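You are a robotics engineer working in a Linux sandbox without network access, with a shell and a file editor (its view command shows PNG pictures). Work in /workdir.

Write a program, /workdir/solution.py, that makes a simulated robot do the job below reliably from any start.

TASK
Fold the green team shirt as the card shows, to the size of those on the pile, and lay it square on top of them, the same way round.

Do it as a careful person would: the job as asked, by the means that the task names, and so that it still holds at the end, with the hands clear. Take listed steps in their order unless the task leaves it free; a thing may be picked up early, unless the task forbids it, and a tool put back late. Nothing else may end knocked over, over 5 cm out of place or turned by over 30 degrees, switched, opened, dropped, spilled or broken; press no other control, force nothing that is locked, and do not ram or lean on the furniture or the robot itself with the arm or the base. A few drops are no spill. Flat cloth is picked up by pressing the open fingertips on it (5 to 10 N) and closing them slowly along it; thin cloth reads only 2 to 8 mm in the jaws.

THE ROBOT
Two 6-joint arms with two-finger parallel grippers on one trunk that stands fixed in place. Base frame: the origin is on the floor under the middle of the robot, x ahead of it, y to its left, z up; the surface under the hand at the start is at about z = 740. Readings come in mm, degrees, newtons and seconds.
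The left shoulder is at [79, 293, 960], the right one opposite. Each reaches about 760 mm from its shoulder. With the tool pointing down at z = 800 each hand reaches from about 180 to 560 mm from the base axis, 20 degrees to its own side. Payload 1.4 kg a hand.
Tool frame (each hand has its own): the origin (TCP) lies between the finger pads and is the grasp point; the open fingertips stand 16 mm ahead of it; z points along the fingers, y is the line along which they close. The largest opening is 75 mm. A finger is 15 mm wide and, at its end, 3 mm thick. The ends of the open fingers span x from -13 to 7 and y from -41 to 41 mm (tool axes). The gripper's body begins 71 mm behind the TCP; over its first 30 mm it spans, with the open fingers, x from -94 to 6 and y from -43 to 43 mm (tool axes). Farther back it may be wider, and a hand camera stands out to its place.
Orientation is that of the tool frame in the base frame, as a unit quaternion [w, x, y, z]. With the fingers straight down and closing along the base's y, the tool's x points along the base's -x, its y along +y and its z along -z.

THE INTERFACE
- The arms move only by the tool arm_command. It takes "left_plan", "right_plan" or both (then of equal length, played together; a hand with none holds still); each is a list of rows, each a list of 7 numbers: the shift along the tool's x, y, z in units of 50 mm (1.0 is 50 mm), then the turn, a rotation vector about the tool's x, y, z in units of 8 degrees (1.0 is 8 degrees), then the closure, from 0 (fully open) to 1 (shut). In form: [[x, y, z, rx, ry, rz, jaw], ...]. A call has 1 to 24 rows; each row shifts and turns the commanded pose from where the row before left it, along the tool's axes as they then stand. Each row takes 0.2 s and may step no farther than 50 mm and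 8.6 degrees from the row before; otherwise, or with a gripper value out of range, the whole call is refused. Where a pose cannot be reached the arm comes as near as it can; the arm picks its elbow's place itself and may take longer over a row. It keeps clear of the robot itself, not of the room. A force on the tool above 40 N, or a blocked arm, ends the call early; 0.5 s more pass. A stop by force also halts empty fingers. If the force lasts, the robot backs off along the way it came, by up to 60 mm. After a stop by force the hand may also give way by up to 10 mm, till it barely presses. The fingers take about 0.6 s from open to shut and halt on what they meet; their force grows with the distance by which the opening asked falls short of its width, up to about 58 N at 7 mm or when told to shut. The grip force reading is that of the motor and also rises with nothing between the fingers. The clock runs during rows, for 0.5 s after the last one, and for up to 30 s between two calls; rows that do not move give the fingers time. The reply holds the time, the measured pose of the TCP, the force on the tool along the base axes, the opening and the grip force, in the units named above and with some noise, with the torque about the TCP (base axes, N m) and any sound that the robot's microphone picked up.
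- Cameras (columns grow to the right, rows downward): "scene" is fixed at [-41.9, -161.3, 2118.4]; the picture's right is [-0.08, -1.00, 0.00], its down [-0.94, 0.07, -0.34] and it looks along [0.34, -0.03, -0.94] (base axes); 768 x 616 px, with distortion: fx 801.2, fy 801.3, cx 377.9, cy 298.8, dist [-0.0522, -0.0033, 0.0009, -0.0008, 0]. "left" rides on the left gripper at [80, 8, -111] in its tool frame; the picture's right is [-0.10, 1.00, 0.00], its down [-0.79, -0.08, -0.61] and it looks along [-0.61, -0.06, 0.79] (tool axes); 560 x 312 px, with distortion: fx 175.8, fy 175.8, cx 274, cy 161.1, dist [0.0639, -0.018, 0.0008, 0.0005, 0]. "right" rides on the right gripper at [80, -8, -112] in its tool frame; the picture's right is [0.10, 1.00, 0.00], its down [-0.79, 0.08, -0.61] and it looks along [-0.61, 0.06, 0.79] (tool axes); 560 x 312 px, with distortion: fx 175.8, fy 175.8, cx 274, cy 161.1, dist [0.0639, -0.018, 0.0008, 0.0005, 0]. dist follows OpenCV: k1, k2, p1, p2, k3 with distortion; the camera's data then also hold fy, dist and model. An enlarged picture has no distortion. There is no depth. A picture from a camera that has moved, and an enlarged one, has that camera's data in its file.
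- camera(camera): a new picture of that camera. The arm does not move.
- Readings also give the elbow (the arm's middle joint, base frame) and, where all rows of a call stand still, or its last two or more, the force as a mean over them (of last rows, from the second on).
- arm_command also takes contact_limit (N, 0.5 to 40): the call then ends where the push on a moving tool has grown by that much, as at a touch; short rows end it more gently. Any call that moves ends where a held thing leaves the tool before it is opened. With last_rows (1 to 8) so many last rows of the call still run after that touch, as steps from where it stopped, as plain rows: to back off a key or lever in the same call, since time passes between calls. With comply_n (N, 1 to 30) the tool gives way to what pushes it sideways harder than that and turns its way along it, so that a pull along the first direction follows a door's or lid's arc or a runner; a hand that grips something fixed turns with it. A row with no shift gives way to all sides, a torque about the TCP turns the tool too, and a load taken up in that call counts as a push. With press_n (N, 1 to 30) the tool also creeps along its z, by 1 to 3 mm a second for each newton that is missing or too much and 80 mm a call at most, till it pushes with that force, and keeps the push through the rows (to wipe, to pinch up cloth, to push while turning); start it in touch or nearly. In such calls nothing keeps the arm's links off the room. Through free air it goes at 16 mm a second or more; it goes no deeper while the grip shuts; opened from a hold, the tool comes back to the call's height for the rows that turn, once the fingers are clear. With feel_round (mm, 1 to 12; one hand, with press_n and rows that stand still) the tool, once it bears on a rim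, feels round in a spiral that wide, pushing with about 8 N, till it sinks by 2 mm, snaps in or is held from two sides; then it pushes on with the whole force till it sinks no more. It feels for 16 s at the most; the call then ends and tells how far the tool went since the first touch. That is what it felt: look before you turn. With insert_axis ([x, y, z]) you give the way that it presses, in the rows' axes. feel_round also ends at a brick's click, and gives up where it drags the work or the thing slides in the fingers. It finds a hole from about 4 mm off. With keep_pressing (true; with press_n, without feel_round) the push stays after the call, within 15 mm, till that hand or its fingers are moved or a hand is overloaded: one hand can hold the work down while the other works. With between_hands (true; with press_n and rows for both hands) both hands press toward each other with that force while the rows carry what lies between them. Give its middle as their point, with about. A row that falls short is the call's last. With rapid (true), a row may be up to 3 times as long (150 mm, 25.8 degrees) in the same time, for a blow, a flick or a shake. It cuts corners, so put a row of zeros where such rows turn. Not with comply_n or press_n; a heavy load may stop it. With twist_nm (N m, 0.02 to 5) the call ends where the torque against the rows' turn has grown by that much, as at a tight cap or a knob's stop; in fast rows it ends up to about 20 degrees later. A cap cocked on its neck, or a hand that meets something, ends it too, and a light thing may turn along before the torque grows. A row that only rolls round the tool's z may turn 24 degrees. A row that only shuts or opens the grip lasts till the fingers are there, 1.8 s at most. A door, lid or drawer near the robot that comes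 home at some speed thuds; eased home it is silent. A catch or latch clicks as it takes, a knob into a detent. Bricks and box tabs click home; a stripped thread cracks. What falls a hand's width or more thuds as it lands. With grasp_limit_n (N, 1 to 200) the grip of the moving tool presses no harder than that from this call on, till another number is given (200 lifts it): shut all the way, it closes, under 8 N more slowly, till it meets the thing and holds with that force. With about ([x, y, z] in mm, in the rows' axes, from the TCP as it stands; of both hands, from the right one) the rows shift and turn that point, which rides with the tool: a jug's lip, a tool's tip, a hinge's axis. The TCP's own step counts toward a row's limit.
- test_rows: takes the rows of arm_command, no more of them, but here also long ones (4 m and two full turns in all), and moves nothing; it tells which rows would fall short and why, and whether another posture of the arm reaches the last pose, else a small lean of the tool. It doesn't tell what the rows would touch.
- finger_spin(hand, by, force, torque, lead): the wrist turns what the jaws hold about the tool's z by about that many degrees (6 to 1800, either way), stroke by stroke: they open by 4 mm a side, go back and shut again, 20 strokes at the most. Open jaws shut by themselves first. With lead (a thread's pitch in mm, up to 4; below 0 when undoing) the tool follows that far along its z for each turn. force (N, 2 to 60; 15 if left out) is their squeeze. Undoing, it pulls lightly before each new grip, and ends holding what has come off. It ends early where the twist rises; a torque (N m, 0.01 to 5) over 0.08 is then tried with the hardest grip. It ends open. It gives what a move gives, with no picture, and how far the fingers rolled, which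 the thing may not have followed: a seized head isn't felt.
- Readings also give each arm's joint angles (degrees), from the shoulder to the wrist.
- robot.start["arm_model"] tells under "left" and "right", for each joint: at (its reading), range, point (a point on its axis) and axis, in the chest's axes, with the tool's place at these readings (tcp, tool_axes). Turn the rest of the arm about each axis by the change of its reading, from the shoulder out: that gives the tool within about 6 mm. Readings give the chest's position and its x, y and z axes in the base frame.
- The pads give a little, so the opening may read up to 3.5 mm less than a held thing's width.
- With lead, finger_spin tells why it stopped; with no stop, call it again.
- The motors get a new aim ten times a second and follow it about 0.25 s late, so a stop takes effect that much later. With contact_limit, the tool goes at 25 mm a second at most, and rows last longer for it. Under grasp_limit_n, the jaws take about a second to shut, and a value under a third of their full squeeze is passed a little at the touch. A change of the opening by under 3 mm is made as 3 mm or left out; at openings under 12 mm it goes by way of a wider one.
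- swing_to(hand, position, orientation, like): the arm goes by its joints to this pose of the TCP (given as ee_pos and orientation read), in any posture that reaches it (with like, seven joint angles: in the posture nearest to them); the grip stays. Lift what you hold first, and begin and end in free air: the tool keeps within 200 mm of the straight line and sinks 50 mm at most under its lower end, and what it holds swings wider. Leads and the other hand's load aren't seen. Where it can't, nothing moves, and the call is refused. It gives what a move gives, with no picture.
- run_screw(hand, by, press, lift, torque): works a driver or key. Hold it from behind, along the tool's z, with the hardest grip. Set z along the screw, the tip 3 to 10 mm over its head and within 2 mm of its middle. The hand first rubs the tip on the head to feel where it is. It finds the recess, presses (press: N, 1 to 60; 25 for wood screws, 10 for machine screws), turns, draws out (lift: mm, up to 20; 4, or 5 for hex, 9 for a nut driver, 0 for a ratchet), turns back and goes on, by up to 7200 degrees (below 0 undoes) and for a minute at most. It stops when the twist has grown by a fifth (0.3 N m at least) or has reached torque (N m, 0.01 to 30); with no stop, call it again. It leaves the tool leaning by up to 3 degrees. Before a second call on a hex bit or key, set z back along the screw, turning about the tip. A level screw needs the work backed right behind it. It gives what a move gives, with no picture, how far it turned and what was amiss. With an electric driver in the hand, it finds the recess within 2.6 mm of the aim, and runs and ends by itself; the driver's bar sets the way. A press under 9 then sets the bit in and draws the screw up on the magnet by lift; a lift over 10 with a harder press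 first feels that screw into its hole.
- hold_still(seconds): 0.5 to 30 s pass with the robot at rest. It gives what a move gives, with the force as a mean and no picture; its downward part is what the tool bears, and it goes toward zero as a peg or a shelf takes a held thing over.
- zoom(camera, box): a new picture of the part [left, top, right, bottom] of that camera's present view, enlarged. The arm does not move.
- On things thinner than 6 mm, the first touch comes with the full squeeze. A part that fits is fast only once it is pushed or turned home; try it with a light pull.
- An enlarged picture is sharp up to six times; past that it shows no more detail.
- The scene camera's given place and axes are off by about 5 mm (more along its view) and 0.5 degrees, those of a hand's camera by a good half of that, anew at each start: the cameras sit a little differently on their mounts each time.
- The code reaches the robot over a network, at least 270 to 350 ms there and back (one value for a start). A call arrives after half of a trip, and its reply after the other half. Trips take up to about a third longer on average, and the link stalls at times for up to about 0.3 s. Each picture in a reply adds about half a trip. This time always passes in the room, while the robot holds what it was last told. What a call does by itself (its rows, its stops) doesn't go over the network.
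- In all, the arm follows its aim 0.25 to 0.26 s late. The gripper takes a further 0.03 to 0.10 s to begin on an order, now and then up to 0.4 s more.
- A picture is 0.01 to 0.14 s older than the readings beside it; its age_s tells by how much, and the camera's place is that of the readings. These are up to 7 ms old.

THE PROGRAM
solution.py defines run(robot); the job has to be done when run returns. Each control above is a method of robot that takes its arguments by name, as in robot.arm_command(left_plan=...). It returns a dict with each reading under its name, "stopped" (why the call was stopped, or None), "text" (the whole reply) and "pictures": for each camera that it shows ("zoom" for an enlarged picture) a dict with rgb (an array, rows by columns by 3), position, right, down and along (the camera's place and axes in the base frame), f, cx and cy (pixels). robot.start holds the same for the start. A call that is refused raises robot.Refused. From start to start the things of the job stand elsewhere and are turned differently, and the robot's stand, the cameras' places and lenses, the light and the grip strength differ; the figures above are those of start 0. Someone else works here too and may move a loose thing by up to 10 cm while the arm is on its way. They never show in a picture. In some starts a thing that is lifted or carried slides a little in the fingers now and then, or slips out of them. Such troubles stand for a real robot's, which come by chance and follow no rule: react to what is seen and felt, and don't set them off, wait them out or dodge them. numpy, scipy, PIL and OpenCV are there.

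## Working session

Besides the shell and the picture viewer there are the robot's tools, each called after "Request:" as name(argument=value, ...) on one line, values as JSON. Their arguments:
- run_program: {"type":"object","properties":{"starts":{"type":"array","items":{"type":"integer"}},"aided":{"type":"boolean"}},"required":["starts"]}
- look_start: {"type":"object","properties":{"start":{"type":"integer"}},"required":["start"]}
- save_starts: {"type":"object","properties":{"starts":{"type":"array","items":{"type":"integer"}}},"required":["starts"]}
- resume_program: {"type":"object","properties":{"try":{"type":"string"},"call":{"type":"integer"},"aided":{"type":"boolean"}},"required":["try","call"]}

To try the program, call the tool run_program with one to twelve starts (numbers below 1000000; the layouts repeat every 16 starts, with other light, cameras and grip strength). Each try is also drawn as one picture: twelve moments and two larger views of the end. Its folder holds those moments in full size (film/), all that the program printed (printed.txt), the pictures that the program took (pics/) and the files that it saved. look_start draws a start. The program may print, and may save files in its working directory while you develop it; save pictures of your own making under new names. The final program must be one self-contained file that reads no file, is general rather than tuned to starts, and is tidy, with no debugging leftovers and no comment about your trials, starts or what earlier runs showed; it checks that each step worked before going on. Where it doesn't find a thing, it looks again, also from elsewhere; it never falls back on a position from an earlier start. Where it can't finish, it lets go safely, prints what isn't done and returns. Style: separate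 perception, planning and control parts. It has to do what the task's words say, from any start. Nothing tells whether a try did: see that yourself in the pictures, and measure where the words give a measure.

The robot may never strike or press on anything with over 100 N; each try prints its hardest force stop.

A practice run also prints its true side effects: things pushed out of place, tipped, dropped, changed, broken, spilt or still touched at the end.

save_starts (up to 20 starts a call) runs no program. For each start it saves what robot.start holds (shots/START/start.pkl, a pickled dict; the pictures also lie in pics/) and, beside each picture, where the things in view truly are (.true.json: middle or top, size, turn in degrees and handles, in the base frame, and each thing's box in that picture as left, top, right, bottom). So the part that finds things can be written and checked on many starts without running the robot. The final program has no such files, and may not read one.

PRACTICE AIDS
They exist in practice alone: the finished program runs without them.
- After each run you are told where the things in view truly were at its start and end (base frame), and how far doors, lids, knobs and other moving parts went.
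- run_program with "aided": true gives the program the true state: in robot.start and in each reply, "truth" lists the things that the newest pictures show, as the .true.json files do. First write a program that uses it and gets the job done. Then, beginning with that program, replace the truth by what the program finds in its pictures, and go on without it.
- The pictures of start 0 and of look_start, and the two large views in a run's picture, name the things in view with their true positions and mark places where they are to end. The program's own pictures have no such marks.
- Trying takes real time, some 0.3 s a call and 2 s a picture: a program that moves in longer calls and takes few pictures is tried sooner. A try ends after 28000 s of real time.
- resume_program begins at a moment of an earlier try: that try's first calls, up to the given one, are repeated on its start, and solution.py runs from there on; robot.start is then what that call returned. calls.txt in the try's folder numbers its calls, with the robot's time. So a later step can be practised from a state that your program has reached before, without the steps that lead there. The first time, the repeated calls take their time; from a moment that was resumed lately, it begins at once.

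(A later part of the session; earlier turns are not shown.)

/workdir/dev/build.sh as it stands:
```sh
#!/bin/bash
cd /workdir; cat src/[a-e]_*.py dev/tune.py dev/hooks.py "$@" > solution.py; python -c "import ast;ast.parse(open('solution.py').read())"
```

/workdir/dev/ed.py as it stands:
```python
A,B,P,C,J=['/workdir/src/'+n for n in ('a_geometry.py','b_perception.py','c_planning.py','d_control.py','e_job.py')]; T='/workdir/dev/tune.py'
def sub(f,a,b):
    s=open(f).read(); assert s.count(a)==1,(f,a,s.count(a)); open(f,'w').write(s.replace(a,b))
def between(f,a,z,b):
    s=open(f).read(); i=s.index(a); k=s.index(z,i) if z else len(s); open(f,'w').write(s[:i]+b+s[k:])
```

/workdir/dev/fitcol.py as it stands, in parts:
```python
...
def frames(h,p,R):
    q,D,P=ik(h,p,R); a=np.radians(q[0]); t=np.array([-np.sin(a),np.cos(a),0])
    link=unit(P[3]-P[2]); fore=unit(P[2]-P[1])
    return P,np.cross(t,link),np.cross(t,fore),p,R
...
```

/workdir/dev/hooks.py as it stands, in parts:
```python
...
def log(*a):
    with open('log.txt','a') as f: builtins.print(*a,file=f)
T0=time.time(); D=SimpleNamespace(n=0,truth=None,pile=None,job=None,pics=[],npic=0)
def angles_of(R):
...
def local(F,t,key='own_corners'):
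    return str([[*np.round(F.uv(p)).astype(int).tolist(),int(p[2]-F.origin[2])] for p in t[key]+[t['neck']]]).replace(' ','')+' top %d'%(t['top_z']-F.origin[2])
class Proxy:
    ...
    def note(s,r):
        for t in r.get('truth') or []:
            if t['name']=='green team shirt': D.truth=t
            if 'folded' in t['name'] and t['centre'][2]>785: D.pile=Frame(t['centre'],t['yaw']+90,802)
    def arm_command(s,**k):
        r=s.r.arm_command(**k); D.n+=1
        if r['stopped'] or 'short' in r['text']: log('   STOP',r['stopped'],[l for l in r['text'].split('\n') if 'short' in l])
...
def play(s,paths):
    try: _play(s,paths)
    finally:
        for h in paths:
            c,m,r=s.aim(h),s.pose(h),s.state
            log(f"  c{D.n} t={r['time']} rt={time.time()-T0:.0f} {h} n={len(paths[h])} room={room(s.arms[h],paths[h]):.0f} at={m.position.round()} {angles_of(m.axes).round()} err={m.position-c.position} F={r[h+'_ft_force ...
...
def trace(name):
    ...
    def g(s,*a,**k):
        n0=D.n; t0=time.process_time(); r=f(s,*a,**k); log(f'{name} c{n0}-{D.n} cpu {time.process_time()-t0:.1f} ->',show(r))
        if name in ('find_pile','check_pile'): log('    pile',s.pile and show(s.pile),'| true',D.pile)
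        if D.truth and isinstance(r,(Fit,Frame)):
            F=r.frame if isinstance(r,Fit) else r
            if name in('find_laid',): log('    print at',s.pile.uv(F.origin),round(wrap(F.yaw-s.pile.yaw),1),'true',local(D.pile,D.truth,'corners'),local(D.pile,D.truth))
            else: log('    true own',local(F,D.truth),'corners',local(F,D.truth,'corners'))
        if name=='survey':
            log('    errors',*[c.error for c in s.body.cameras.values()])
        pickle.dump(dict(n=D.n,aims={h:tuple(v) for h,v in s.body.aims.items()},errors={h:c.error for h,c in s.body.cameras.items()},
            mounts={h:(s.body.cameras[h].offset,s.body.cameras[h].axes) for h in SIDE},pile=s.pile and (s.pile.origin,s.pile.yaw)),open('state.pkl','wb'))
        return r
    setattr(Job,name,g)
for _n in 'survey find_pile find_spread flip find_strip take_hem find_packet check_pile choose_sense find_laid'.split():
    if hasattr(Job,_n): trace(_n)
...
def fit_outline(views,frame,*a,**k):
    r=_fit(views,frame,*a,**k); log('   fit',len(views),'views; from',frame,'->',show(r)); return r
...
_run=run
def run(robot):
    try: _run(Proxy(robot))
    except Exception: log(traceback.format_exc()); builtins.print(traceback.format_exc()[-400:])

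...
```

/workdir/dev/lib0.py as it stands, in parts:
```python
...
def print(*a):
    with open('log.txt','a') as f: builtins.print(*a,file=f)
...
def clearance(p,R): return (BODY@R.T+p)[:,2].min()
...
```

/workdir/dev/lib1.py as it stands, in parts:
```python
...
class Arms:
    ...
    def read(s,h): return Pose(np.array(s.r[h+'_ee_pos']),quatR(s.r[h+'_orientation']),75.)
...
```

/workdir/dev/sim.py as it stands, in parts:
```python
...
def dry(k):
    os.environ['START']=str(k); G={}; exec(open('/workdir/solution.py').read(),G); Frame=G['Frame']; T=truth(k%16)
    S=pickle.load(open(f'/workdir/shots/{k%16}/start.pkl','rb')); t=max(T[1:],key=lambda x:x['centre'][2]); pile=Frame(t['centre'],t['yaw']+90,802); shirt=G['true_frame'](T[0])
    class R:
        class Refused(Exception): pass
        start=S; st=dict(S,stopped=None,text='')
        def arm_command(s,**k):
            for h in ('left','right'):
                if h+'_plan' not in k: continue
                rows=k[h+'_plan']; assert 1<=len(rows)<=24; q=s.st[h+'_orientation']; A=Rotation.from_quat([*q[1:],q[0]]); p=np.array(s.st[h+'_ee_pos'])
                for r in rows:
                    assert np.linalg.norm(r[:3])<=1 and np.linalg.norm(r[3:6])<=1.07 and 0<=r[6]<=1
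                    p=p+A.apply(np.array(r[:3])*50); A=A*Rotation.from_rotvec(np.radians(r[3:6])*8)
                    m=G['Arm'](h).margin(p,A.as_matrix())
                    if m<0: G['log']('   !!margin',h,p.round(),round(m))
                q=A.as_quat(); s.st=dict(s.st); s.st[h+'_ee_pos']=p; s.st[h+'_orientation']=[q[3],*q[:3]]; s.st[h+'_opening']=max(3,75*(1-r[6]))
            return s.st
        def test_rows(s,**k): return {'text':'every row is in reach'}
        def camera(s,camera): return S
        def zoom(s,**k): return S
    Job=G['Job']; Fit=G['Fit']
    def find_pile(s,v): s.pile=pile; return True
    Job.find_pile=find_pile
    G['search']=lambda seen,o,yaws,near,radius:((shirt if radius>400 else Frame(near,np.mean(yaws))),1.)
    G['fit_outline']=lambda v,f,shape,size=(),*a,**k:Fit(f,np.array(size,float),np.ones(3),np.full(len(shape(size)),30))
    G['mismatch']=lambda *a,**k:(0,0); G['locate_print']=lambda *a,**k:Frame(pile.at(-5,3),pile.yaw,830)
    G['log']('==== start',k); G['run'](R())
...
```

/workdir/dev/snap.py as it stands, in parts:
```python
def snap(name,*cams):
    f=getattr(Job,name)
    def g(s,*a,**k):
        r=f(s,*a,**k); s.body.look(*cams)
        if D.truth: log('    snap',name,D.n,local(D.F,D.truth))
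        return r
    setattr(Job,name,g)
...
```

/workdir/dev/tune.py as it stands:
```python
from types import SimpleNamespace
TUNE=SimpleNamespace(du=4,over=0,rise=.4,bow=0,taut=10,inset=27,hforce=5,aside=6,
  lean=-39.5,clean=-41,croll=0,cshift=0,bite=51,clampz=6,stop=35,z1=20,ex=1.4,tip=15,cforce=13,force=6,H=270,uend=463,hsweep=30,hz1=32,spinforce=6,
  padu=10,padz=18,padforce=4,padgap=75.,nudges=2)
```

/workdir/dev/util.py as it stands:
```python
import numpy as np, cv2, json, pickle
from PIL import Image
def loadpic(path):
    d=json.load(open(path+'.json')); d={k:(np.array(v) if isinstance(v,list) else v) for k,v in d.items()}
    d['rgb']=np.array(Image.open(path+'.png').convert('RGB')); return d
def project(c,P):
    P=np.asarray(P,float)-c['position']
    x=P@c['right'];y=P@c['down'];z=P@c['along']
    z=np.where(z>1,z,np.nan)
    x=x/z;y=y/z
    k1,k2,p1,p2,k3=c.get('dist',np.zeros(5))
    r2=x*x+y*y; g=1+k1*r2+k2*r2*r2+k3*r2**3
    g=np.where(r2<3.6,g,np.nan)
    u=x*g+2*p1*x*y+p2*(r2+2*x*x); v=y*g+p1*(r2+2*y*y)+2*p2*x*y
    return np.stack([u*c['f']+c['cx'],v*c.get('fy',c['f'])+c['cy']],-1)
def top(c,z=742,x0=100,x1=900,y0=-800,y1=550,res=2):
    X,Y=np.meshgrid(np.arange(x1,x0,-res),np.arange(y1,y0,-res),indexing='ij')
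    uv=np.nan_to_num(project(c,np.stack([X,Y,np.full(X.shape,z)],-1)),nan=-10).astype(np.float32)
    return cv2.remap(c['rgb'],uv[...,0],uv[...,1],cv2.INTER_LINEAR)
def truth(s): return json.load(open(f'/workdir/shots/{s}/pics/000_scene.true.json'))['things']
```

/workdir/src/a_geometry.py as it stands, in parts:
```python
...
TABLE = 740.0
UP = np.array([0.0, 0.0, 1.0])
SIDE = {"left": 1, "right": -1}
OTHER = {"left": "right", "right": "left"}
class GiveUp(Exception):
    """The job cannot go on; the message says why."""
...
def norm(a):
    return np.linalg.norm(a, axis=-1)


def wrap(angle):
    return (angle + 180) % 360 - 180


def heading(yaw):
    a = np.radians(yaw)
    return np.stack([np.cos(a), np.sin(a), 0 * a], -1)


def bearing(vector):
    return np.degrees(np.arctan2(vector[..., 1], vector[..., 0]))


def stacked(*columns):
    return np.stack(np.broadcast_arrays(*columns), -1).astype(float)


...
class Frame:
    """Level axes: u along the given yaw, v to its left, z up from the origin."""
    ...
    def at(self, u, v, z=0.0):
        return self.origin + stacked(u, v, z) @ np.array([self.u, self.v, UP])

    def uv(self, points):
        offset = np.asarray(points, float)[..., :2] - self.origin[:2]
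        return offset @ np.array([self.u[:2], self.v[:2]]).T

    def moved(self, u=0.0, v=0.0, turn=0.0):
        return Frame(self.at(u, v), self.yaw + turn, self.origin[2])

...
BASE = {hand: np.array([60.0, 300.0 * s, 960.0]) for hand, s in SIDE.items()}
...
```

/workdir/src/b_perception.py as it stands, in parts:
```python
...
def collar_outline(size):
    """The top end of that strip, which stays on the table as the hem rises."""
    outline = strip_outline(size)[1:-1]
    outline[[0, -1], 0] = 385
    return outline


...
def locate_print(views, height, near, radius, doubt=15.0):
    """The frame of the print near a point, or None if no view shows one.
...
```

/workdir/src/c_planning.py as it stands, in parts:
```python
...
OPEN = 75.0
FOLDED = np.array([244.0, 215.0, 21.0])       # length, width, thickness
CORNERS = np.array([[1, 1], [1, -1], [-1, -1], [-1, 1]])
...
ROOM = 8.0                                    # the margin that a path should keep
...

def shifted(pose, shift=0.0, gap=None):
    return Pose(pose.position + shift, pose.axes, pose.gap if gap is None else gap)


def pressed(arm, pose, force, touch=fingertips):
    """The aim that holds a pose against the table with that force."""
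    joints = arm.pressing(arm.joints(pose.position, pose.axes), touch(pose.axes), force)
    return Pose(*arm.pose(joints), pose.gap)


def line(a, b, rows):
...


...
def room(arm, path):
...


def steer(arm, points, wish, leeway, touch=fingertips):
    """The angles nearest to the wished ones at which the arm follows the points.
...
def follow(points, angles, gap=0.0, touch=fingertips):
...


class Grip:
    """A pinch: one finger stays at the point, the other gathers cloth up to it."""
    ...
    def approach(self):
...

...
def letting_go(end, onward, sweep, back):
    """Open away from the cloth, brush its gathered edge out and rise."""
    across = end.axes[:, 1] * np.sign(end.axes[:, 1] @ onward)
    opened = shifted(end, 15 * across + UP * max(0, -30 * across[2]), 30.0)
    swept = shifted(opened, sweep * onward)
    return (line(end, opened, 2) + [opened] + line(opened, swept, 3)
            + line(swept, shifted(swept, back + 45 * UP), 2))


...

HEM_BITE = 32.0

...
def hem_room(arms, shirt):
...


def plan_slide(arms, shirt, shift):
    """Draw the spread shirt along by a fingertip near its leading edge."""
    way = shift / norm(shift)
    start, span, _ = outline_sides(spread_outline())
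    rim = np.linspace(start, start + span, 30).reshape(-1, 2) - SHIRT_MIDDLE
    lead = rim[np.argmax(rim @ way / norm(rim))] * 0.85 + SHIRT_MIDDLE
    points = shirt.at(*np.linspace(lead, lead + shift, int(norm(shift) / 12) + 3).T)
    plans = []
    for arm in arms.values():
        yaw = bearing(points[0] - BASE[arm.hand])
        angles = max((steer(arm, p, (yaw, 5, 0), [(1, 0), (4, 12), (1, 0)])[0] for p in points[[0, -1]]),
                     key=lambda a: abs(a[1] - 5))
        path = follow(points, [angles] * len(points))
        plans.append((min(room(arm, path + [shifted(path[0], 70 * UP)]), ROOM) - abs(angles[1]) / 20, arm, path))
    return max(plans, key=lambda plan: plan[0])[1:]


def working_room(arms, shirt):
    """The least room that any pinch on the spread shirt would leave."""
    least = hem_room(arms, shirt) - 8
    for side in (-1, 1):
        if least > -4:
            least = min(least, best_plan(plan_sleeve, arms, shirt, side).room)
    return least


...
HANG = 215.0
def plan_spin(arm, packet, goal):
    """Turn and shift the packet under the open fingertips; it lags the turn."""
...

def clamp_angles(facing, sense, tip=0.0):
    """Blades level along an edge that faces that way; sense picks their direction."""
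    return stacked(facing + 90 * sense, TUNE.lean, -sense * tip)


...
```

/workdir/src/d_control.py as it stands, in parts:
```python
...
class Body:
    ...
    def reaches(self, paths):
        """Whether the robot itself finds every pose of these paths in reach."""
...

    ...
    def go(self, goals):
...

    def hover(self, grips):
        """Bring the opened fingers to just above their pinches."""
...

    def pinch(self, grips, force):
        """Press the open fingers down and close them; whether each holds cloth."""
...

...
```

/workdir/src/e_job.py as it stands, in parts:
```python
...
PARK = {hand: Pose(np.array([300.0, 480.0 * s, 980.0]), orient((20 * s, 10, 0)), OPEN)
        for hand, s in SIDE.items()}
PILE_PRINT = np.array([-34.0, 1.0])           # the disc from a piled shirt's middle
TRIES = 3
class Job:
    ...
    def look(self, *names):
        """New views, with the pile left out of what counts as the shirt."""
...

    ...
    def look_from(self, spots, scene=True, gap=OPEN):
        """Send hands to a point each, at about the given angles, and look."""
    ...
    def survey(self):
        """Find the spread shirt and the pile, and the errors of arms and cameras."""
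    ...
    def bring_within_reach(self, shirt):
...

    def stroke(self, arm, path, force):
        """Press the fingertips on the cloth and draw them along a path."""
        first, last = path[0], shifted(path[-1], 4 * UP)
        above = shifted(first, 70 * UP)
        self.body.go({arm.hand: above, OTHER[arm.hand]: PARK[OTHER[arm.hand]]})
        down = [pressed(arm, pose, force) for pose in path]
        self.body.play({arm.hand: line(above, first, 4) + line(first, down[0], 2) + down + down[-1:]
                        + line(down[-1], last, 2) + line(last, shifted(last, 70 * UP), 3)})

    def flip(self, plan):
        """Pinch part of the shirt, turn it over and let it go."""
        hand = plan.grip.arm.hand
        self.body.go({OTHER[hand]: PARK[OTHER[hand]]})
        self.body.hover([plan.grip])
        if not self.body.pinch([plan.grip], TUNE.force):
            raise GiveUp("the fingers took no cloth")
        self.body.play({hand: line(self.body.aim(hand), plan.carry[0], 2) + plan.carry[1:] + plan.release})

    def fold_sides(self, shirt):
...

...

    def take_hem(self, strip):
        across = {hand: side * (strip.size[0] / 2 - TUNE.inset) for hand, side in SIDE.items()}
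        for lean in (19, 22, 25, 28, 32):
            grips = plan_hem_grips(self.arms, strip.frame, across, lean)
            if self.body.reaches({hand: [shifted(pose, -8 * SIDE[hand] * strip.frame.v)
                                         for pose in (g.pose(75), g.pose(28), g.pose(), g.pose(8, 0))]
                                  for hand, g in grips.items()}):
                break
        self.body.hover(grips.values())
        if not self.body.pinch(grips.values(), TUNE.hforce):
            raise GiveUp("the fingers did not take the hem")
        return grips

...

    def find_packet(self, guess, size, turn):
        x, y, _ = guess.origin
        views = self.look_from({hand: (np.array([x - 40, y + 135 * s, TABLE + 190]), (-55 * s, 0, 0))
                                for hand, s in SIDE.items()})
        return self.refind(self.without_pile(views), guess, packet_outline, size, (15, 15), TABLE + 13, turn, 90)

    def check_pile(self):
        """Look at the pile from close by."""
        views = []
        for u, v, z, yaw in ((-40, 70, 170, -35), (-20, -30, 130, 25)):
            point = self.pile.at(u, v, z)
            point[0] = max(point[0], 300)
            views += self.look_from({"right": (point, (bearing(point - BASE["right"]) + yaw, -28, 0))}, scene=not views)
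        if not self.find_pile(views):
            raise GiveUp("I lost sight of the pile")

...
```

```bash
cd /workdir; cat > /tmp/e.py <<'E'
exec(open('/workdir/dev/ed.py').read())
# ---- planning
between(P,'HEM_BITE = 32.0','def plan_slide','''BITE = 32.0                                   # how far from an edge it is pinched


def plan_edge_grips(arms, edge, outward, width, lean, bite=BITE):
    """Pinches near both ends of an edge, the hands leaning apart to clear one another.

    The edge's u points away from the robot; outward is 1 if that is off the cloth.
    """
    grips = {}
    for hand, side in SIDE.items():
        point = edge.at(-outward * bite, side * (width / 2 - TUNE.inset))
        angles, = steer(arms[hand], point + 24 * outward * edge.u, (edge.yaw - 90 * side, lean, 0),
                        [(1, 0), (1, 0), (3, 8)])
        grips[hand] = Grip(arms[hand], point, outward * edge.u, angles, bite + 16)
    return grips


def edge_room(arms, edge, outward):
    grips = plan_edge_grips(arms, edge, outward, FOLDED[1], 22)
    return min(room(g.arm, g.approach() + [g.pose()]) for g in grips.values())


def plan_pair(grips, middles, yaws, tilts=0.0, taut=None):
    """Carry both pinches along a path of their midpoint, the edge taut between.

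    A tilt swings the fingers away from the robot.
    """
    lifted = np.clip((np.maximum.accumulate(middles[:, 2]) - TABLE) / 60, 0, 1)
    half = norm(grips["left"].point - grips["right"].point) / 2 + (TUNE.taut if taut is None else taut) * lifted
    yaws, paths = np.broadcast_to(yaws, half.shape), {}
    for hand, grip in grips.items():
        side = SIDE[hand]
        points = middles + side * half[:, None] * heading(yaws + 90)
        wish = stacked(yaws - 90 * side, grip.angles[1], side * tilts)
        paths[hand] = follow(points, steer(grip.arm, points, wish, [(1, 0), (1, 0), (4, 12)]))
    return paths


def pair_room(grips, paths):
    return min(room(grips[hand].arm, path) for hand, path in paths.items())


''')
sub(P,'hem_room(arms, shirt) - 8','edge_room(arms, shirt, -1) - 8')
between(P,'def clamp_angles',None,'''def fold_edge(packet):
    """The fold of a packet that lies with its collar towards the robot."""
    return packet.frame.moved(-packet.size[0] / 2, 0, 180)


def lay_points(pile):
    """Down behind the pile, then forward over it so that the collar trails."""
    share = np.linspace(0, 1, 15)
    far, near = FOLDED[0] / 2 + 25, TUNE.stop - FOLDED[0] / 2
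    low = TUNE.z1 + (HANG - 35 - TUNE.z1) * (1 - np.minimum(share / 0.9, 1) ** TUNE.ex)
    points = pile.at(np.r_[far - 40, far, far + 5, far + (near - far) * share], 0,
                     np.r_[HANG + 25, HANG + 20, HANG - 5, low])
    return points, np.r_[0, 0, 0, share] * TUNE.tip


def plan_lay(grips, edge, pile):
    """Peel the packet off the table, carry it over and lay it on the pile."""
    lay, tilts = lay_points(pile)
    start = (grips["left"].point + grips["right"].point) / 2 + 8 * UP
    top = edge.at(-110, 0, lay[0, 2] - TABLE)
    angle = np.linspace(0, np.pi / 2, 12)[:, None]
    lift = start + (top - start) * ([1, 1, 0] * (1 - np.cos(angle)) + UP * np.sin(angle))
    share = (1 - np.cos(np.linspace(0, np.pi, 14)[1:-1])) / 2
    carry = top + share[:, None] * (lay[0] - top)
    yaws = edge.yaw + wrap(pile.yaw - edge.yaw) * np.r_[np.zeros(len(lift)), share, np.ones(len(lay))]
    paths = plan_pair(grips, np.r_[lift, carry, lay], yaws, np.r_[np.zeros(len(lift) + len(carry)), tilts], TUNE.ltaut)
    cuts = np.cumsum([0, len(lift), len(carry) + 3, len(lay) - 3])
    return [{hand: path[a:b] for hand, path in paths.items()} for a, b in zip(cuts, cuts[1:])]


def lay_room(arms, pile):
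    """The least room that the two hands have while they lay the packet on this pile."""
    grips = plan_edge_grips(arms, Frame((480, 0), 0), 1, FOLDED[1], 22)
    points, tilts = lay_points(pile)
    points = np.r_[points[[1, 3, 10, -1]], pile.at([-135, -125], 0, [25, 75])]
    return pair_room(grips, plan_pair(grips, points, pile.yaw, tilts[[1, 3, 10, -1, -1, 0]]))


def choose_pile_place(arms, pile):
    """The nearest place for the pile at which both hands reach all over it."""
    places = [Frame((x, y), pile.yaw, pile.origin[2]) for x in range(360, 430, 20) for y in range(-300, -90, 20)]
    for place in sorted(places, key=lambda p: norm(p.origin - pile.origin)):
        if min(lay_room(arms, place.moved(u, v)) for u, v in ((-12, -12), (12, -12))) >= 4:
            return place
    raise GiveUp("there is no place at which both hands reach the pile")


def choose_turning_place(packet, place):
    """Where to leave the packet: collar towards the robot, beside the pile's place."""
    y = max(min(packet.origin[1], 100), place.origin[1] + 315)
    return Frame((385, y), 180 + np.clip(place.yaw, -10, 10))


def plan_drag(arm, start, goal, height, touch=fingertips):
    """Slide the pile under the open fingers, which stand across its way."""
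    rows = int(norm(goal.origin - start.origin) / 16) + 4
    share = np.linspace(0, 1, rows)
    share = (share + (1 - np.cos(np.pi * share)) / 2) / 2
    points = start.at(0, 0, height) + share[:, None] * (goal.origin - start.origin)
    swing = bearing(points - BASE[arm.hand]).mean()
    across = np.clip(wrap(2 * (bearing(goal.origin - start.origin) - swing)) / 2, -70, 70)
    plans = []
    for yaw in (across, 70, -70, 35, -35, 0):
        wish = stacked(swing + yaw + wrap(goal.yaw - start.yaw) * (share - 0.5), -39.5 * (touch is blades), 0)
        angles = steer(arm, points, wish, [(1, 0), (4, 6 * (touch is fingertips)), (1, 0)], touch)
        path = follow(points, angles, OPEN, touch)
        plans.append((min(room(arm, path + [shifted(path[k], 70 * UP) for k in (0, -1)]), ROOM), path))
    return max(plans, key=lambda plan: plan[0])[1]
''')
sub(P,'def shifted(pose','''def touching(pose, touch=fingertips):
    return pose.position + pose.axes @ touch(pose.axes)


def shifted(pose''')
sub(P,'''    across = end.axes[:, 1] * np.sign(end.axes[:, 1] @ onward)
    opened''','''    across = end.axes[:, 1] * np.sign(end.axes[:, 1] @ onward)
    opened''')
# ---- job
between(J,'    def stroke(self','    def flip(self','''    def stroke(self, arm, path, force, touch=fingertips):
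        """Press the fingers on the cloth and draw them along a path."""
        hand, first, last = arm.hand, path[0], shifted(path[-1], 4 * UP)
        above = shifted(first, 70 * UP)
        self.body.go({hand: above, OTHER[hand]: PARK[OTHER[hand]]})
        down = [pressed(arm, pose, force, touch) for pose in path]
        self.body.play({hand: line(above, first, 4) + line(first, down[0], 2) + down + down[-1:]})
        for _ in range(2):
            aim, lag = self.body.aim(hand), (touching(last, touch) - touching(self.body.pose(hand), touch)) * [1, 1, 0]
            if 4 < norm(lag) < 60:
                self.body.play({hand: line(aim, shifted(aim, lag), 3)})
        self.body.play({hand: line(self.body.aim(hand), down[-1], 2) + line(down[-1], last, 2)
                        + line(last, shifted(last, 70 * UP), 3)})

''')
between(J,'    def take_hem(self','    def find_packet','''    def take_edge(self, edge, outward, width, force, bite=BITE):
        """Pinch an edge near both its ends."""
        for lean in (19, 22, 25, 28, 32):
            grips = plan_edge_grips(self.arms, edge, outward, width, lean, bite)
            if self.body.reaches({hand: [shifted(pose, -8 * SIDE[hand] * edge.v)
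                                         for pose in (g.pose(75), g.pose(28), g.pose(), g.pose(8, 0))]
                                  for hand, g in grips.items()}):
                break
        self.body.hover(grips.values())
        if not self.body.pinch(grips.values(), force):
            raise GiveUp("the fingers did not take the edge")
        return grips

    def fold_hem(self, strip):
        frame = strip.frame
        grips = self.take_edge(frame, -1, strip.size[0], TUNE.hforce)
        lifted = (265 - frame.origin[0]) / frame.u[0]
        share = np.linspace(0, 1, 12)
        self.body.play(plan_pair(grips, frame.at(BITE + (lifted - BITE) * share, 0, 8 + (TUNE.H - 8) * share), frame.yaw))
        views = self.look("scene", *SIDE)
        drawn = frame.moved(lifted + 552 - TUNE.H - 481)
        top = fit_outline(views, drawn, lambda _: collar_outline(strip.size), height=TABLE + 5,
                          gates=(35, 25, 18, 12, 8, 6)).frame
        end, aside = frame.uv(top.at(TUNE.uend - BITE, 0))
        fold, hang = frame.uv(top.at(498 - FOLDED[0] + 10, 0))[0], FOLDED[0] - BITE - 10
        angle = np.linspace(0, np.pi / 2, 13)
        u = np.r_[lifted, (lifted + fold) / 2, fold + (end - fold) * np.sin(angle), end + 15 + TUNE.hsweep]
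        z = np.r_[TUNE.H, (TUNE.H + hang) / 2, TUNE.hz1 + (hang - TUNE.hz1) * np.cos(angle), TUNE.hz1]
        paths = plan_pair(grips, frame.at(u, np.linspace(0, aside + TUNE.aside, len(u)), z), frame.yaw)
        self.body.play({hand: path[:-1] for hand, path in paths.items()})
        for hand, (*_, last, swept) in paths.items():
            swept, opened = shifted(swept, gap=30.0), shifted(last, 15 * frame.u, 30.0)
            paths[hand] = (line(last, opened, 2) + [opened] + line(opened, swept, 3)
                           + line(swept, shifted(swept, 50 * UP - 30 * frame.u), 2))
        self.body.play(paths)
        D.snap(self, "hem free", top, top.at(400, 0), 170)
        return self.find_packet(top.moved(498 - FOLDED[0] / 2), FOLDED[:2], 9)

''')
between(J,'    def check_pile(self','\n\ndef run(robot)','''    def look_at_print(self, pile):
        """Views of the top of the pile from close by, with both hands if they reach."""
        spots = {hand: (pile.at(-25, 105 * s, 150), (pile.yaw - 90 * s, 18, 0)) for hand, s in SIDE.items()}
        if norm(spots["left"][0] - BASE["left"]) < 620:
            return self.look_from(spots)
        views = []
        self.body.go({"left": PARK["left"]})
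        for u, v, z, yaw in ((-40, 70, 170, -35), (-20, -30, 150, 25)):
            point = pile.at(u, v, z)
            point[0] = max(point[0], 300)
            views += self.look_from({"right": (point, (bearing(point - BASE["right"]) + yaw, -20, 0))}, scene=not views)
        return views

    def check_pile(self):
        if not self.find_pile(self.look_at_print(self.pile)):
            raise GiveUp("I lost sight of the pile")

    def turn_packet(self, packet, goal):
        for _ in range(TRIES):
            paths = {arm: plan_spin(arm, packet.frame, goal) for arm in self.arms.values()}
            arm = max(paths, key=lambda a: min(room(a, paths[a] + [shifted(paths[a][0], 70 * UP)]), ROOM) - SIDE[a.hand] / 2)
            self.stroke(arm, paths[arm], TUNE.spinforce)
            packet = self.find_packet(goal, packet.size, 36)
            if abs(wrap(packet.frame.yaw - goal.yaw)) < 20 and edge_room(self.arms, fold_edge(packet), 1) > 3:
                return packet
        raise GiveUp("the packet did not turn round")

    def fetch_pile(self, place):
        """Slide the pile to where both hands reach it."""
        arm = self.arms["right"]
        for _ in range(TRIES):
            if lay_room(self.arms, self.pile) >= 3:
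                return
            self.stroke(arm, plan_drag(arm, self.pile, place, 0), TUNE.inforce)
            self.pile = place
            self.check_pile()
            D.snap(self, "fetched", self.pile, self.pile.at(0, 0, 0), 200)
        if lay_room(self.arms, self.pile) < 0:
            raise GiveUp("the pile did not come within reach")

    def lay_on_pile(self, packet):
        edge = fold_edge(packet)
        grips = self.take_edge(edge, 1, packet.size[1], TUNE.cforce, TUNE.bite)
        D.snap(self, "pinched", packet.frame, packet.frame.at(-30, 0), 170)
        lift, carry, lay = plan_lay(grips, edge, self.pile)
        self.body.play({hand: line(self.body.aim(hand), path[0], 2) + path[1:] for hand, path in lift.items()})
        D.snap(self, "hanging", edge.moved(-110), edge.at(-110, 0, 180), 190, "left")
        self.body.play(carry)
        D.snap(self, "carried", self.pile, self.pile.at(140, 0, 100), 190)
        self.body.play(lay)
        D.snap(self, "laid", self.pile, self.pile.at(0, 0, 20), 170)
        onward = -self.pile.u
        self.body.play({hand: letting_go(path[-1], onward, TUNE.sweep, -15 * onward) for hand, path in lay.items()})

    def find_laid(self, pile):
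        """The frame of the shirt that lies on the pile, from its print."""
        mark = locate_print(self.look_at_print(pile), pile.origin[2] + 25, pile.origin, 150, 6)
        D.snap(self, "seen", pile, pile.at(0, 0, 20), 170)
        if not mark:
            raise GiveUp("the chest print does not show on top of the pile")
        return mark.moved(*-PILE_PRINT)

    def return_pile(self, laid, home):
        """Slide the pile back, with the shirt on it."""
        arm, touch = self.arms["right"], blades if TUNE.blades else fingertips
        skew = wrap(self.pile.yaw - laid.yaw)
        offset = laid.uv(self.pile.origin)
        for attempt in range(TRIES):
            if norm(home.uv(self.pile.origin)) < 12 and abs(wrap(home.yaw - self.pile.yaw)) < 10:
                return
            self.stroke(arm, plan_drag(arm, self.pile, home, TUNE.outz, touch), TUNE.outforce, touch)
            laid = self.find_laid(home)
            self.pile = Frame(laid.at(*offset), laid.yaw + skew, home.origin[2])

    def do(self):
        shirt = self.bring_within_reach(self.survey())
        packet = self.fold_hem(self.fold_sides(shirt))
        place = self.pile if lay_room(self.arms, self.pile) >= 4 else choose_pile_place(self.arms, self.pile)
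        log("place", place)
        packet = self.turn_packet(packet, choose_turning_place(packet.frame, place))
        self.check_pile()
        home = self.pile
        self.fetch_pile(place)
        self.lay_on_pile(packet)
        self.return_pile(self.find_laid(self.pile), home)
        self.body.go(PARK)
        D.snap(self, "end", self.pile, self.pile.at(0, 0, 0), 170)
''')
open(T,'w').write('''from types import SimpleNamespace
TUNE=SimpleNamespace(du=4,over=0,rise=.4,bow=0,taut=10,inset=27,hforce=5,aside=6,force=6,H=270,uend=463,hsweep=30,hz1=32,spinforce=6,
  bite=34,cforce=6,ltaut=8,stop=34,z1=24,ex=1.4,tip=15,sweep=25,inforce=12,outforce=12,outz=8,blades=0)
''')
H='/workdir/dev/hooks.py'
sub(H,"""            if 'folded' in t['name'] and t['centre'][2]>785: D.pile=Frame(t['centre'],t['yaw']+90,802)
""","""            if 'folded' in t['name'] and t['centre'][2]>785: D.pile=Frame(t['centre'],t['yaw']+90,802)
            if 'folded' in t['name']: D.stack[int((t['centre'][2]-740)//21)]=(*map(int,t['centre']),int(t['yaw']+90))
""")
sub(H,"pics=[],npic=0","pics=[],npic=0,stack={}")
sub(H,"'| true',D.pile)","'| true',D.pile,D.stack)")
sub(H,"local(D.pile,D.truth,'corners'),local(D.pile,D.truth))","local(D.pile,D.truth,'corners'),local(D.pile,D.truth),D.stack)")
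sub(H,"take_hem find_packet check_pile choose_sense find_laid","take_edge stroke find_packet check_pile find_laid")
E
python /tmp/e.py; dev/build.sh; python dev/sim.py 0 1 2 3 4 5 6 7 8 9 10 11 12 14 15 2>&1 | tail -5; grep -E '====|!!|place|Trace|Error' /tmp/dry/log.txt | cut -c1-100 | head -70
```

```text
Not done: the pile did not come within reach
Not done: the packet did not turn round
Not done: the pile did not come within reach
Not done: the pile did not come within reach
Not done: the pile did not come within reach
==== start 0
place x 380, y -160, turned -13.0
==== start 1
place x 400, y -180, turned 3.0
==== start 2
place x 400, y -160, turned 21.0
==== start 3
place x 380, y -160, turned -12.0
==== start 4
place x 380, y -120, turned -29.0
==== start 5
place x 380, y -160, turned -10.0
==== start 6
place x 360, y -200, turned -1.0
==== start 7
place x 380, y -160, turned -11.0
==== start 8
place x 380, y -140, turned -22.0
==== start 9
place x 360, y -200, turned 1.0
==== start 10
place x 360, y -200, turned 2.0
==== start 11
place x 380, y -120, turned 28.0
==== start 12
place x 360, y -200, turned -2.0
==== start 14
place x 380, y -180, turned -6.0
==== start 15
place x 380, y -200, turned 11.0
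```

```bash
cd /workdir; python - <<'E'
exec(open('/workdir/dev/ed.py').read())
S='/workdir/dev/sim.py'
sub(S,"def find_pile(s,v): s.pile=pile; return True","def find_pile(s,v): s.pile=s.pile or pile; return True")
sub(S,"G['locate_print']=lambda *a,**k:Frame(pile.at(-5,3),pile.yaw,830)","G['locate_print']=lambda v,h,near,*a,**k:Frame(Frame(near,pile.yaw).at(-34,1),pile.yaw,830)")
E
python dev/sim.py 0 1 2 3 4 5 6 7 8 9 10 11 12 14 15 2>&1 | tail -5; grep -E '====|!!|Trace|Error|room=-|room=[0-3] ' /tmp/dry/log.txt | cut -c1-110 | head -70; awk '/==== start 11/,/==== start 12/' /tmp/dry/log.txt | tail -52 | cut -c1-100
```

```text
Not done: the packet did not turn round
Not done: the packet did not turn round
Not done: the packet did not turn round
Not done: the packet did not turn round
==== start 0
==== start 1
==== start 2
  c31 t=0.0 rt=1 right n=3 room=-18 at=[661. -49. 702.] [24. 39.  0.] err=[ 0. -0.  0.] F=[-0.2, -0.9, -0.4] o
  c32 t=0.0 rt=1 right n=3 room=-18 at=[661. -49. 704.] [24. 39.  0.] err=[-0.  0.  0.] F=[-0.2, -0.9, -0.4] o
  c72 t=0.0 rt=2 right n=3 room=-4 at=[381. 148. 735.] [-54.   3.   2.] err=[-0.  0.  0.] F=[-0.2, -0.9, -0.4]
  c73 t=0.0 rt=2 right n=3 room=-4 at=[381. 148. 735.] [-54.   3.   2.] err=[-0. -0.  0.] F=[-0.2, -0.9, -0.4]
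  c74 t=0.0 rt=2 right n=7 room=1 at=[384. 154. 838.] [-55.   1.   6.] err=[-0. -0. -0.] F=[-0.2, -0.9, -0.4] 
  c75 t=0.0 rt=2 right n=15 room=1 at=[347.  22. 946.] [55.  6.  0.] err=[-0. -0. -0.] F=[-0.2, -0.9, -0.4] op
  c96 t=0.0 rt=2 right n=13 room=1 at=[505.  96. 791.] [100.  19. -15.] err=[ 0.  0. -0.] F=[-0.2, -0.9, -0.4]
==== start 3
  c1 t=0.0 rt=0 left n=5 room=2 at=[310. 240. 990.] [-15.   0.   0.] err=[ 0.  0. -0.] F=[-0.6, 0.1, -0.6] op=
==== start 4
  c31 t=0.0 rt=1 left n=3 room=-15 at=[682.  71. 698.] [-21.  42.  -0.] err=[-0. -0.  0.] F=[-0.1, 0.9, 0.5] o
  c32 t=0.0 rt=1 left n=3 room=-15 at=[682.  71. 700.] [-21.  42.  -0.] err=[-0. -0.  0.] F=[-0.1, 0.9, 0.5] o
  c95 t=0.0 rt=2 right n=12 room=3 at=[478.  98. 790.] [ 80.  19. -12.] err=[-0.  0.  0.] F=[-0.8, 0.5, -0.8] 
==== start 5
  c31 t=0.0 rt=1 left n=3 room=-12 at=[669. 150. 711.] [-15.  32.  -0.] err=[-0. -0.  0.] F=[-0.9, -0.3, 0.0] 
  c32 t=0.0 rt=1 left n=3 room=-12 at=[669. 150. 712.] [-15.  32.  -0.] err=[-0. -0.  0.] F=[-0.9, -0.3, 0.0] 
==== start 6
==== start 7
  c31 t=0.0 rt=1 left n=3 room=-17 at=[673. 120. 706.] [-17.  36.  -0.] err=[-0.  0.  0.] F=[1.0, -0.9, -0.3] 
  c32 t=0.0 rt=1 left n=3 room=-17 at=[673. 120. 708.] [-17.  36.  -0.] err=[-0.  0.  0.] F=[1.0, -0.9, -0.3] 
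==== start 8
==== start 9
  c85 t=0.0 rt=1 right n=13 room=1 at=[498.  38. 787.] [91. 19. -3.] err=[0. 0. 0.] F=[0.2, -0.6, -0.2] op=50.
==== start 10
==== start 11
  c31 t=0.0 rt=1 right n=3 room=-11 at=[671. -43. 698.] [24. 42.  0.] err=[-0.  0.  0.] F=[0.1, 0.9, 1.0] op=3
  c32 t=0.0 rt=1 right n=3 room=-11 at=[671. -43. 700.] [24. 42.  0.] err=[0. 0. 0.] F=[0.1, 0.9, 1.0] op=3
==== start 12
  c63 t=0.0 rt=1 right n=3 room=2 at=[387. 113. 741.] [-54.  14.  -0.] err=[ 0. -0. -0.] F=[0.4, -0.4, 0.1] op
  c64 t=0.0 rt=1 right n=7 room=3 at=[386. 112. 839.] [-54.  13.   3.] err=[ 0. -0. -0.] F=[0.4, -0.4, 0.1] op
==== start 14
==== start 15
  c31 t=0.0 rt=1 left n=3 room=-20 at=[656.  39. 702.] [-25.  39.  -0.] err=[-0. -0.  0.] F=[-0.3, -0.4, -0.3]
  c32 t=0.0 rt=1 left n=3 room=-19 at=[656.  38. 704.] [-25.  39.  -0.] err=[ 0. -0.  0.] F=[-0.3, -0.4, -0.3]
  c72 t=0.0 rt=1 right n=3 room=2 at=[387. 113. 741.] [-54.  14.  -0.] err=[-0.  0.  0.] F=[-0.8, 0.9, 1.1] op
  c73 t=0.0 rt=1 right n=7 room=3 at=[386. 112. 839.] [-54.  13.   3.] err=[-0.  0.  0.] F=[-0.8, 0.9, 1.1] op
  c95 t=0.0 rt=2 right n=13 room=2 at=[507.  56. 789.] [100.  19.  -9.] err=[-0.  0.  0.] F=[-0.8, 0.9, 1.1] o
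  c48 t=0.0 rt=1 left n=10 room=9 at=[372.  81. 971.] [-15.   1.  -8.] err=[-0.  0.  0.] F=[-0.2, -0
  c48 t=0.0 rt=1 right n=10 room=12 at=[ 370. -200.  971.] [25.  1.  0.] err=[ 0.  0. -0.] F=[0.1, 0
  c52 t=0.0 rt=1 left n=11 room=12 at=[311.  74. 897.] [-90.  22.   0.] err=[-0.  0.  0.] F=[-0.2, -
  c52 t=0.0 rt=1 right n=11 room=14 at=[ 309. -195.  897.] [90. 22. -0.] err=[-0.  0. -0.] F=[0.1, 0
find_strip c47-54 cpu 0.1 -> x 240, y -60, turned -0.3 size [215. 215.] doubt [1. 1. 1.] support [30
   test every row is in reach
  c56 t=0.0 rt=1 left n=6 room=30 at=[248.  19. 785.] [-90.  19.   0.] err=[-0.  0.  0.] F=[-0.2, -0
  c56 t=0.0 rt=1 right n=6 room=28 at=[ 248. -139.  785.] [90. 19. -0.] err=[-0.  0. -0.] F=[0.1, 0.
  c57 t=0.0 rt=1 left n=14 room=24 at=[265.  29. 748.] [-90.  17.  -2.] err=[-0.  0. -0.] F=[-0.2, -
  c57 t=0.0 rt=1 right n=14 room=23 at=[ 264. -146.  752.] [90. 18.  2.] err=[-0.  0. -0.] F=[0.1, 0
take_edge c54-57 cpu 0.0 -> {'left': <Grip object at 0x7fd25fd45cd0>, 'right': <Grip object at 0x7fd
  c58 t=0.0 rt=1 left n=12 room=15 at=[ 265.   29. 1027.] [-90.  19.   0.] err=[-0.  0.  0.] F=[-0.2
  c58 t=0.0 rt=1 right n=12 room=11 at=[ 265. -149. 1027.] [90. 19. -0.] err=[-0.  0. -0.] F=[0.1, 0
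  c62 t=0.0 rt=1 left n=15 room=15 at=[497.  33. 789.] [-90.  19.   0.] err=[-0.  0.  0.] F=[-0.2, -
  c62 t=0.0 rt=1 right n=15 room=11 at=[ 497. -145.  789.] [90. 19. -0.] err=[ 0.  0. -0.] F=[0.1, 0
  c63 t=0.0 rt=1 left n=8 room=9 at=[511.  34. 839.] [-90.  19.   4.] err=[-0.  0.  0.] F=[-0.2, -0.
  c63 t=0.0 rt=1 right n=8 room=21 at=[ 512. -144.  839.] [90. 19. -0.] err=[ 0.  0. -0.] F=[0.1, 0.
  snap hem free c64
  c65 t=0.0 rt=1 left n=6 room=9 at=[400.  73. 946.] [-55.   0.   8.] err=[-0.  0.  0.] F=[-0.2, -0.
  c65 t=0.0 rt=1 right n=6 room=14 at=[ 402. -196.  946.] [55.  0.  0.] err=[ 0.  0. -0.] F=[0.1, 0.
find_packet c64-68 cpu 0.0 -> x 442, y -61, turned -0.3 size [244. 215.] doubt [1. 1. 1.] support [3
place x 380, y -120, turned 28.0
  c69 t=0.0 rt=2 left n=17 room=7 at=[443. -57. 835.] [68. 10. -3.] err=[-0.  0.  0.] F=[-0.2, -0.4,
  c69 t=0.0 rt=2 right n=17 room=14 at=[ 300. -480.  980.] [-20.  10.   0.] err=[-0.  0. -0.] F=[0.1
  c71 t=0.0 rt=2 left n=35 room=8 at=[374. 193. 754.] [-132.    9.   -4.] err=[-0.  0.  0.] F=[-0.2,
  c72 t=0.0 rt=2 left n=3 room=8 at=[383. 191. 754.] [-132.    9.   -4.] err=[-0. -0.  0.] F=[-0.2, 
  c73 t=0.0 rt=2 left n=7 room=8 at=[384. 192. 838.] [-132.    7.   -3.] err=[-0.  0.  0.] F=[-0.2, 
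stroke c68-73 cpu 0.1 -> None
  c74 t=0.0 rt=2 left n=13 room=12 at=[345. 330. 946.] [-55.   0.   0.] err=[-0.  0.  0.] F=[-0.2, -
  c74 t=0.0 rt=2 right n=13 room=13 at=[347.  63. 947.] [55. 12.  0.] err=[ 0.  0. -0.] F=[0.1, 0.9,
find_packet c73-77 cpu 0.1 -> x 385, y 195, turned -170.0 size [244. 215.] doubt [1. 1. 1.] support 
  c78 t=0.0 rt=2 left n=13 room=22 at=[388. 194. 835.] [-18.  13.   0.] err=[-0.  0.  0.] F=[-0.2, -
  c78 t=0.0 rt=2 right n=13 room=14 at=[ 300. -480.  980.] [-20.  10.   0.] err=[-0.  0. -0.] F=[0.1
  c79 t=0.0 rt=2 left n=10 room=50 at=[377. 198. 755.] [-18.  10.  -0.] err=[-0.  0.  0.] F=[-0.2, -
  c80 t=0.0 rt=2 left n=3 room=51 at=[389. 194. 755.] [-18.  10.  -0.] err=[-0.  0.  0.] F=[-0.2, -0
  c81 t=0.0 rt=2 left n=7 room=49 at=[388. 194. 839.] [-18.  13.   0.] err=[-0.  0.  0.] F=[-0.2, -0
stroke c77-81 cpu 0.0 -> None
  c82 t=0.0 rt=2 left n=13 room=20 at=[345. 330. 946.] [-55.   0.   0.] err=[-0.  0.  0.] F=[-0.2, -
  c82 t=0.0 rt=2 right n=13 room=13 at=[347.  63. 947.] [55. 12.  0.] err=[ 0.  0. -0.] F=[0.1, 0.9,
find_packet c81-85 cpu 0.1 -> x 385, y 195, turned -170.0 size [244. 215.] doubt [1. 1. 1.] support 
  c86 t=0.0 rt=2 left n=13 room=22 at=[388. 194. 835.] [-18.  13.   0.] err=[-0.  0.  0.] F=[-0.2, -
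  c86 t=0.0 rt=2 right n=13 room=14 at=[ 300. -480.  980.] [-20.  10.   0.] err=[-0.  0. -0.] F=[0.1
  c87 t=0.0 rt=2 left n=10 room=50 at=[377. 198. 755.] [-18.  10.  -0.] err=[-0.  0.  0.] F=[-0.2, -
  c88 t=0.0 rt=2 left n=3 room=51 at=[389. 194. 755.] [-18.  10.  -0.] err=[-0.  0.  0.] F=[-0.2, -0
  c89 t=0.0 rt=2 left n=7 room=49 at=[388. 194. 839.] [-18.  13.   0.] err=[-0.  0.  0.] F=[-0.2, -0
stroke c85-89 cpu 0.0 -> None
  c90 t=0.0 rt=2 left n=13 room=20 at=[345. 330. 946.] [-55.   0.   0.] err=[-0.  0.  0.] F=[-0.2, -
  c90 t=0.0 rt=2 right n=13 room=13 at=[347.  63. 947.] [55. 12. -0.] err=[-0.  0. -0.] F=[0.1, 0.9,
find_packet c89-93 cpu 0.1 -> x 385, y 195, turned -170.0 size [244. 215.] doubt [1. 1. 1.] support 
  c94 t=0.0 rt=2 left n=10 room=19 at=[345. 330. 949.] [-55.   0.   0.] err=[-0.  0.  0.] F=[-0.2, -
  c94 t=0.0 rt=2 right n=10 room=12 at=[347.  63. 950.] [55. 12. -0.] err=[0. 0. 0.] F=[0.1, 0.9, 1.
==== start 12
```

```bash
cd /workdir; cat > /tmp/e.py <<'E'
exec(open('/workdir/dev/ed.py').read())
between(P,'def choose_turning_place','def plan_drag','''def clearance(packet, pile):
    """The gap between a packet and a pile that lie at these frames."""
    corners = CORNERS * FOLDED[:2] / 2
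    rim = np.linspace(corners, np.roll(corners, 1, 0), 8).reshape(-1, 2)
    return (abs(pile.uv(packet.at(*rim.T))) - FOLDED[:2] / 2).max(1).min()


def choose_turning_place(arms, packet, place):
    """Where to leave the packet: collar towards the robot, beside the pile's place."""
    best = (np.inf, None)
    for x in (375, 390):
        for y in range(50, 200, 15):
            for yaw in (0, -10, -20):
                goal = Frame((x, y), 180 + yaw)
                cost = norm(goal.origin - packet.origin) / 4 + abs(yaw) + 8 * max(60 - clearance(goal, place), 0)
                if cost < best[0]:
                    least = min(edge_room(arms, goal.moved(0, 0, turn).moved(-135, 0, 180), 1) for turn in (-10, 10))
                    best = min(best, (cost + 15 * max(ROOM - least, 0), goal), key=lambda b: b[0])
    return best[1]


''')
sub(J,'choose_turning_place(packet.frame, place)','choose_turning_place(self.arms, packet.frame, place)')
sub(J,'def stroke(self, arm, path, force, touch=fingertips):\n        """Press the fingers on the cloth and draw them along a path."""','def stroke(self, arm, path, force, touch=fingertips, amends=0):\n        """Press the fingers on the cloth and draw them along a path.\n\n        The soft arm lags under a load; amends is how often that is made up for.\n        """')
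sub(J,'for _ in range(2):\n            aim, lag','for _ in range(amends):\n            aim, lag')
sub(J,'TUNE.inforce)','TUNE.inforce, amends=2)')
sub(J,'TUNE.outforce, touch)','TUNE.outforce, touch, 2)')
E
python /tmp/e.py; dev/build.sh; python dev/sim.py 0 1 2 3 4 5 6 7 8 9 10 11 12 14 15 2>&1 | tail -5; grep -E '====|!!|Trace|Error|room=-|room=[0-3] |find_packet|place' /tmp/dry/log.txt | cut -c1-90 | head -90
```

```text
Not done: the packet did not turn round
Not done: the packet did not turn round
Not done: the packet did not turn round
Not done: the packet did not turn round
Not done: the packet did not turn round
==== start 0
find_packet c55-59 cpu 0.1 -> x 442, y 65, turned 0.4 size [244. 215.] doubt [1. 1. 1.] su
place x 380, y -160, turned -13.0
find_packet c63-67 cpu 0.1 -> x 375, y 140, turned 160.0 size [244. 215.] doubt [1. 1. 1.]
==== start 1
find_packet c55-59 cpu 0.0 -> x 442, y 132, turned -1.0 size [244. 215.] doubt [1. 1. 1.] 
place x 400, y -180, turned 3.0
find_packet c63-67 cpu 0.1 -> x 390, y 125, turned -180.0 size [244. 215.] doubt [1. 1. 1.
find_packet c70-74 cpu 0.1 -> x 390, y 125, turned -180.0 size [244. 215.] doubt [1. 1. 1.
find_packet c77-81 cpu 0.1 -> x 390, y 125, turned -180.0 size [244. 215.] doubt [1. 1. 1.
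==== start 2
find_packet c62-66 cpu 0.0 -> x 441, y -32, turned -5.5 size [244. 215.] doubt [1. 1. 1.] 
place x 400, y -160, turned 21.0
find_packet c70-74 cpu 0.1 -> x 375, y 185, turned 170.0 size [244. 215.] doubt [1. 1. 1.]
  c92 t=0.0 rt=2 right n=13 room=2 at=[471.  88. 788.] [80. 19. -6.] err=[0. 0. 0.] F=[-0.
==== start 3
  c1 t=0.0 rt=0 left n=5 room=2 at=[310. 240. 990.] [-15.   0.   0.] err=[ 0.  0. -0.] F=[
find_packet c55-59 cpu 0.0 -> x 442, y 67, turned 3.3 size [244. 215.] doubt [1. 1. 1.] su
place x 380, y -160, turned -12.0
find_packet c63-67 cpu 0.1 -> x 375, y 140, turned 160.0 size [244. 215.] doubt [1. 1. 1.]
==== start 4
find_packet c62-66 cpu 0.1 -> x 438, y 49, turned 11.9 size [244. 215.] doubt [1. 1. 1.] s
place x 380, y -120, turned -29.0
find_packet c70-74 cpu 0.1 -> x 390, y 185, turned 170.0 size [244. 215.] doubt [1. 1. 1.]
find_packet c77-81 cpu 0.1 -> x 390, y 185, turned 170.0 size [244. 215.] doubt [1. 1. 1.]
find_packet c84-88 cpu 0.1 -> x 390, y 185, turned 170.0 size [244. 215.] doubt [1. 1. 1.]
==== start 5
find_packet c62-66 cpu 0.0 -> x 441, y 140, turned 4.4 size [244. 215.] doubt [1. 1. 1.] s
place x 380, y -160, turned -10.0
find_packet c70-74 cpu 0.1 -> x 375, y 140, turned 160.0 size [244. 215.] doubt [1. 1. 1.]
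==== start 6
find_packet c55-59 cpu 0.0 -> x 441, y 36, turned -5.6 size [244. 215.] doubt [1. 1. 1.] s
place x 360, y -200, turned -1.0
find_packet c63-67 cpu 0.1 -> x 390, y 80, turned -180.0 size [244. 215.] doubt [1. 1. 1.]
==== start 7
find_packet c62-66 cpu 0.1 -> x 439, y 167, turned -10.6 size [244. 215.] doubt [1. 1. 1.]
place x 380, y -160, turned -11.0
find_packet c70-74 cpu 0.1 -> x 375, y 140, turned 160.0 size [244. 215.] doubt [1. 1. 1.]
==== start 8
find_packet c55-59 cpu 0.0 -> x 442, y 65, turned 3.2 size [244. 215.] doubt [1. 1. 1.] su
place x 380, y -140, turned -22.0
find_packet c63-67 cpu 0.1 -> x 375, y 170, turned 170.0 size [244. 215.] doubt [1. 1. 1.]
  c84 t=0.0 rt=2 right n=12 room=3 at=[472.  73. 787.] [80. 19. -3.] err=[-0.  0. -0.] F=[
==== start 9
find_packet c55-59 cpu 0.1 -> x 439, y 175, turned -11.3 size [244. 215.] doubt [1. 1. 1.]
place x 360, y -200, turned 1.0
find_packet c63-67 cpu 0.1 -> x 390, y 125, turned -180.0 size [244. 215.] doubt [1. 1. 1.
find_packet c70-74 cpu 0.1 -> x 390, y 125, turned -180.0 size [244. 215.] doubt [1. 1. 1.
find_packet c77-81 cpu 0.1 -> x 390, y 125, turned -180.0 size [244. 215.] doubt [1. 1. 1.
==== start 10
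find_packet c55-59 cpu 0.0 -> x 436, y 42, turned 14.9 size [244. 215.] doubt [1. 1. 1.] s
place x 360, y -200, turned 2.0
find_packet c63-67 cpu 0.1 -> x 375, y 80, turned -180.0 size [244. 215.] doubt [1. 1. 1.]
==== start 11
find_packet c62-66 cpu 0.0 -> x 442, y -61, turned -0.3 size [244. 215.] doubt [1. 1. 1.] 
place x 380, y -120, turned 28.0
find_packet c70-74 cpu 0.1 -> x 375, y 185, turned -180.0 size [244. 215.] doubt [1. 1. 1.
==== start 12
find_packet c55-59 cpu 0.0 -> x 442, y 18, turned 0.9 size [244. 215.] doubt [1. 1. 1.] su
place x 360, y -200, turned -2.0
find_packet c63-67 cpu 0.0 -> x 390, y 80, turned -180.0 size [244. 215.] doubt [1. 1. 1.]
==== start 14
find_packet c62-66 cpu 0.0 -> x 440, y 155, turned 8.9 size [244. 215.] doubt [1. 1. 1.] s
place x 380, y -180, turned -6.0
find_packet c70-74 cpu 0.0 -> x 390, y 125, turned -180.0 size [244. 215.] doubt [1. 1. 1.
find_packet c77-81 cpu 0.0 -> x 390, y 125, turned -180.0 size [244. 215.] doubt [1. 1. 1.
find_packet c84-88 cpu 0.1 -> x 390, y 125, turned -180.0 size [244. 215.] doubt [1. 1. 1.
==== start 15
find_packet c62-66 cpu 0.0 -> x 442, y 24, turned 0.5 size [244. 215.] doubt [1. 1. 1.] su
place x 380, y -200, turned 11.0
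find_packet c70-74 cpu 0.1 -> x 390, y 125, turned -180.0 size [244. 215.] doubt [1. 1. 1.
find_packet c77-81 cpu 0.1 -> x 390, y 125, turned -180.0 size [244. 215.] doubt [1. 1. 1.
find_packet c84-88 cpu 0.1 -> x 390, y 125, turned -180.0 size [244. 215.] doubt [1. 1. 1.
```

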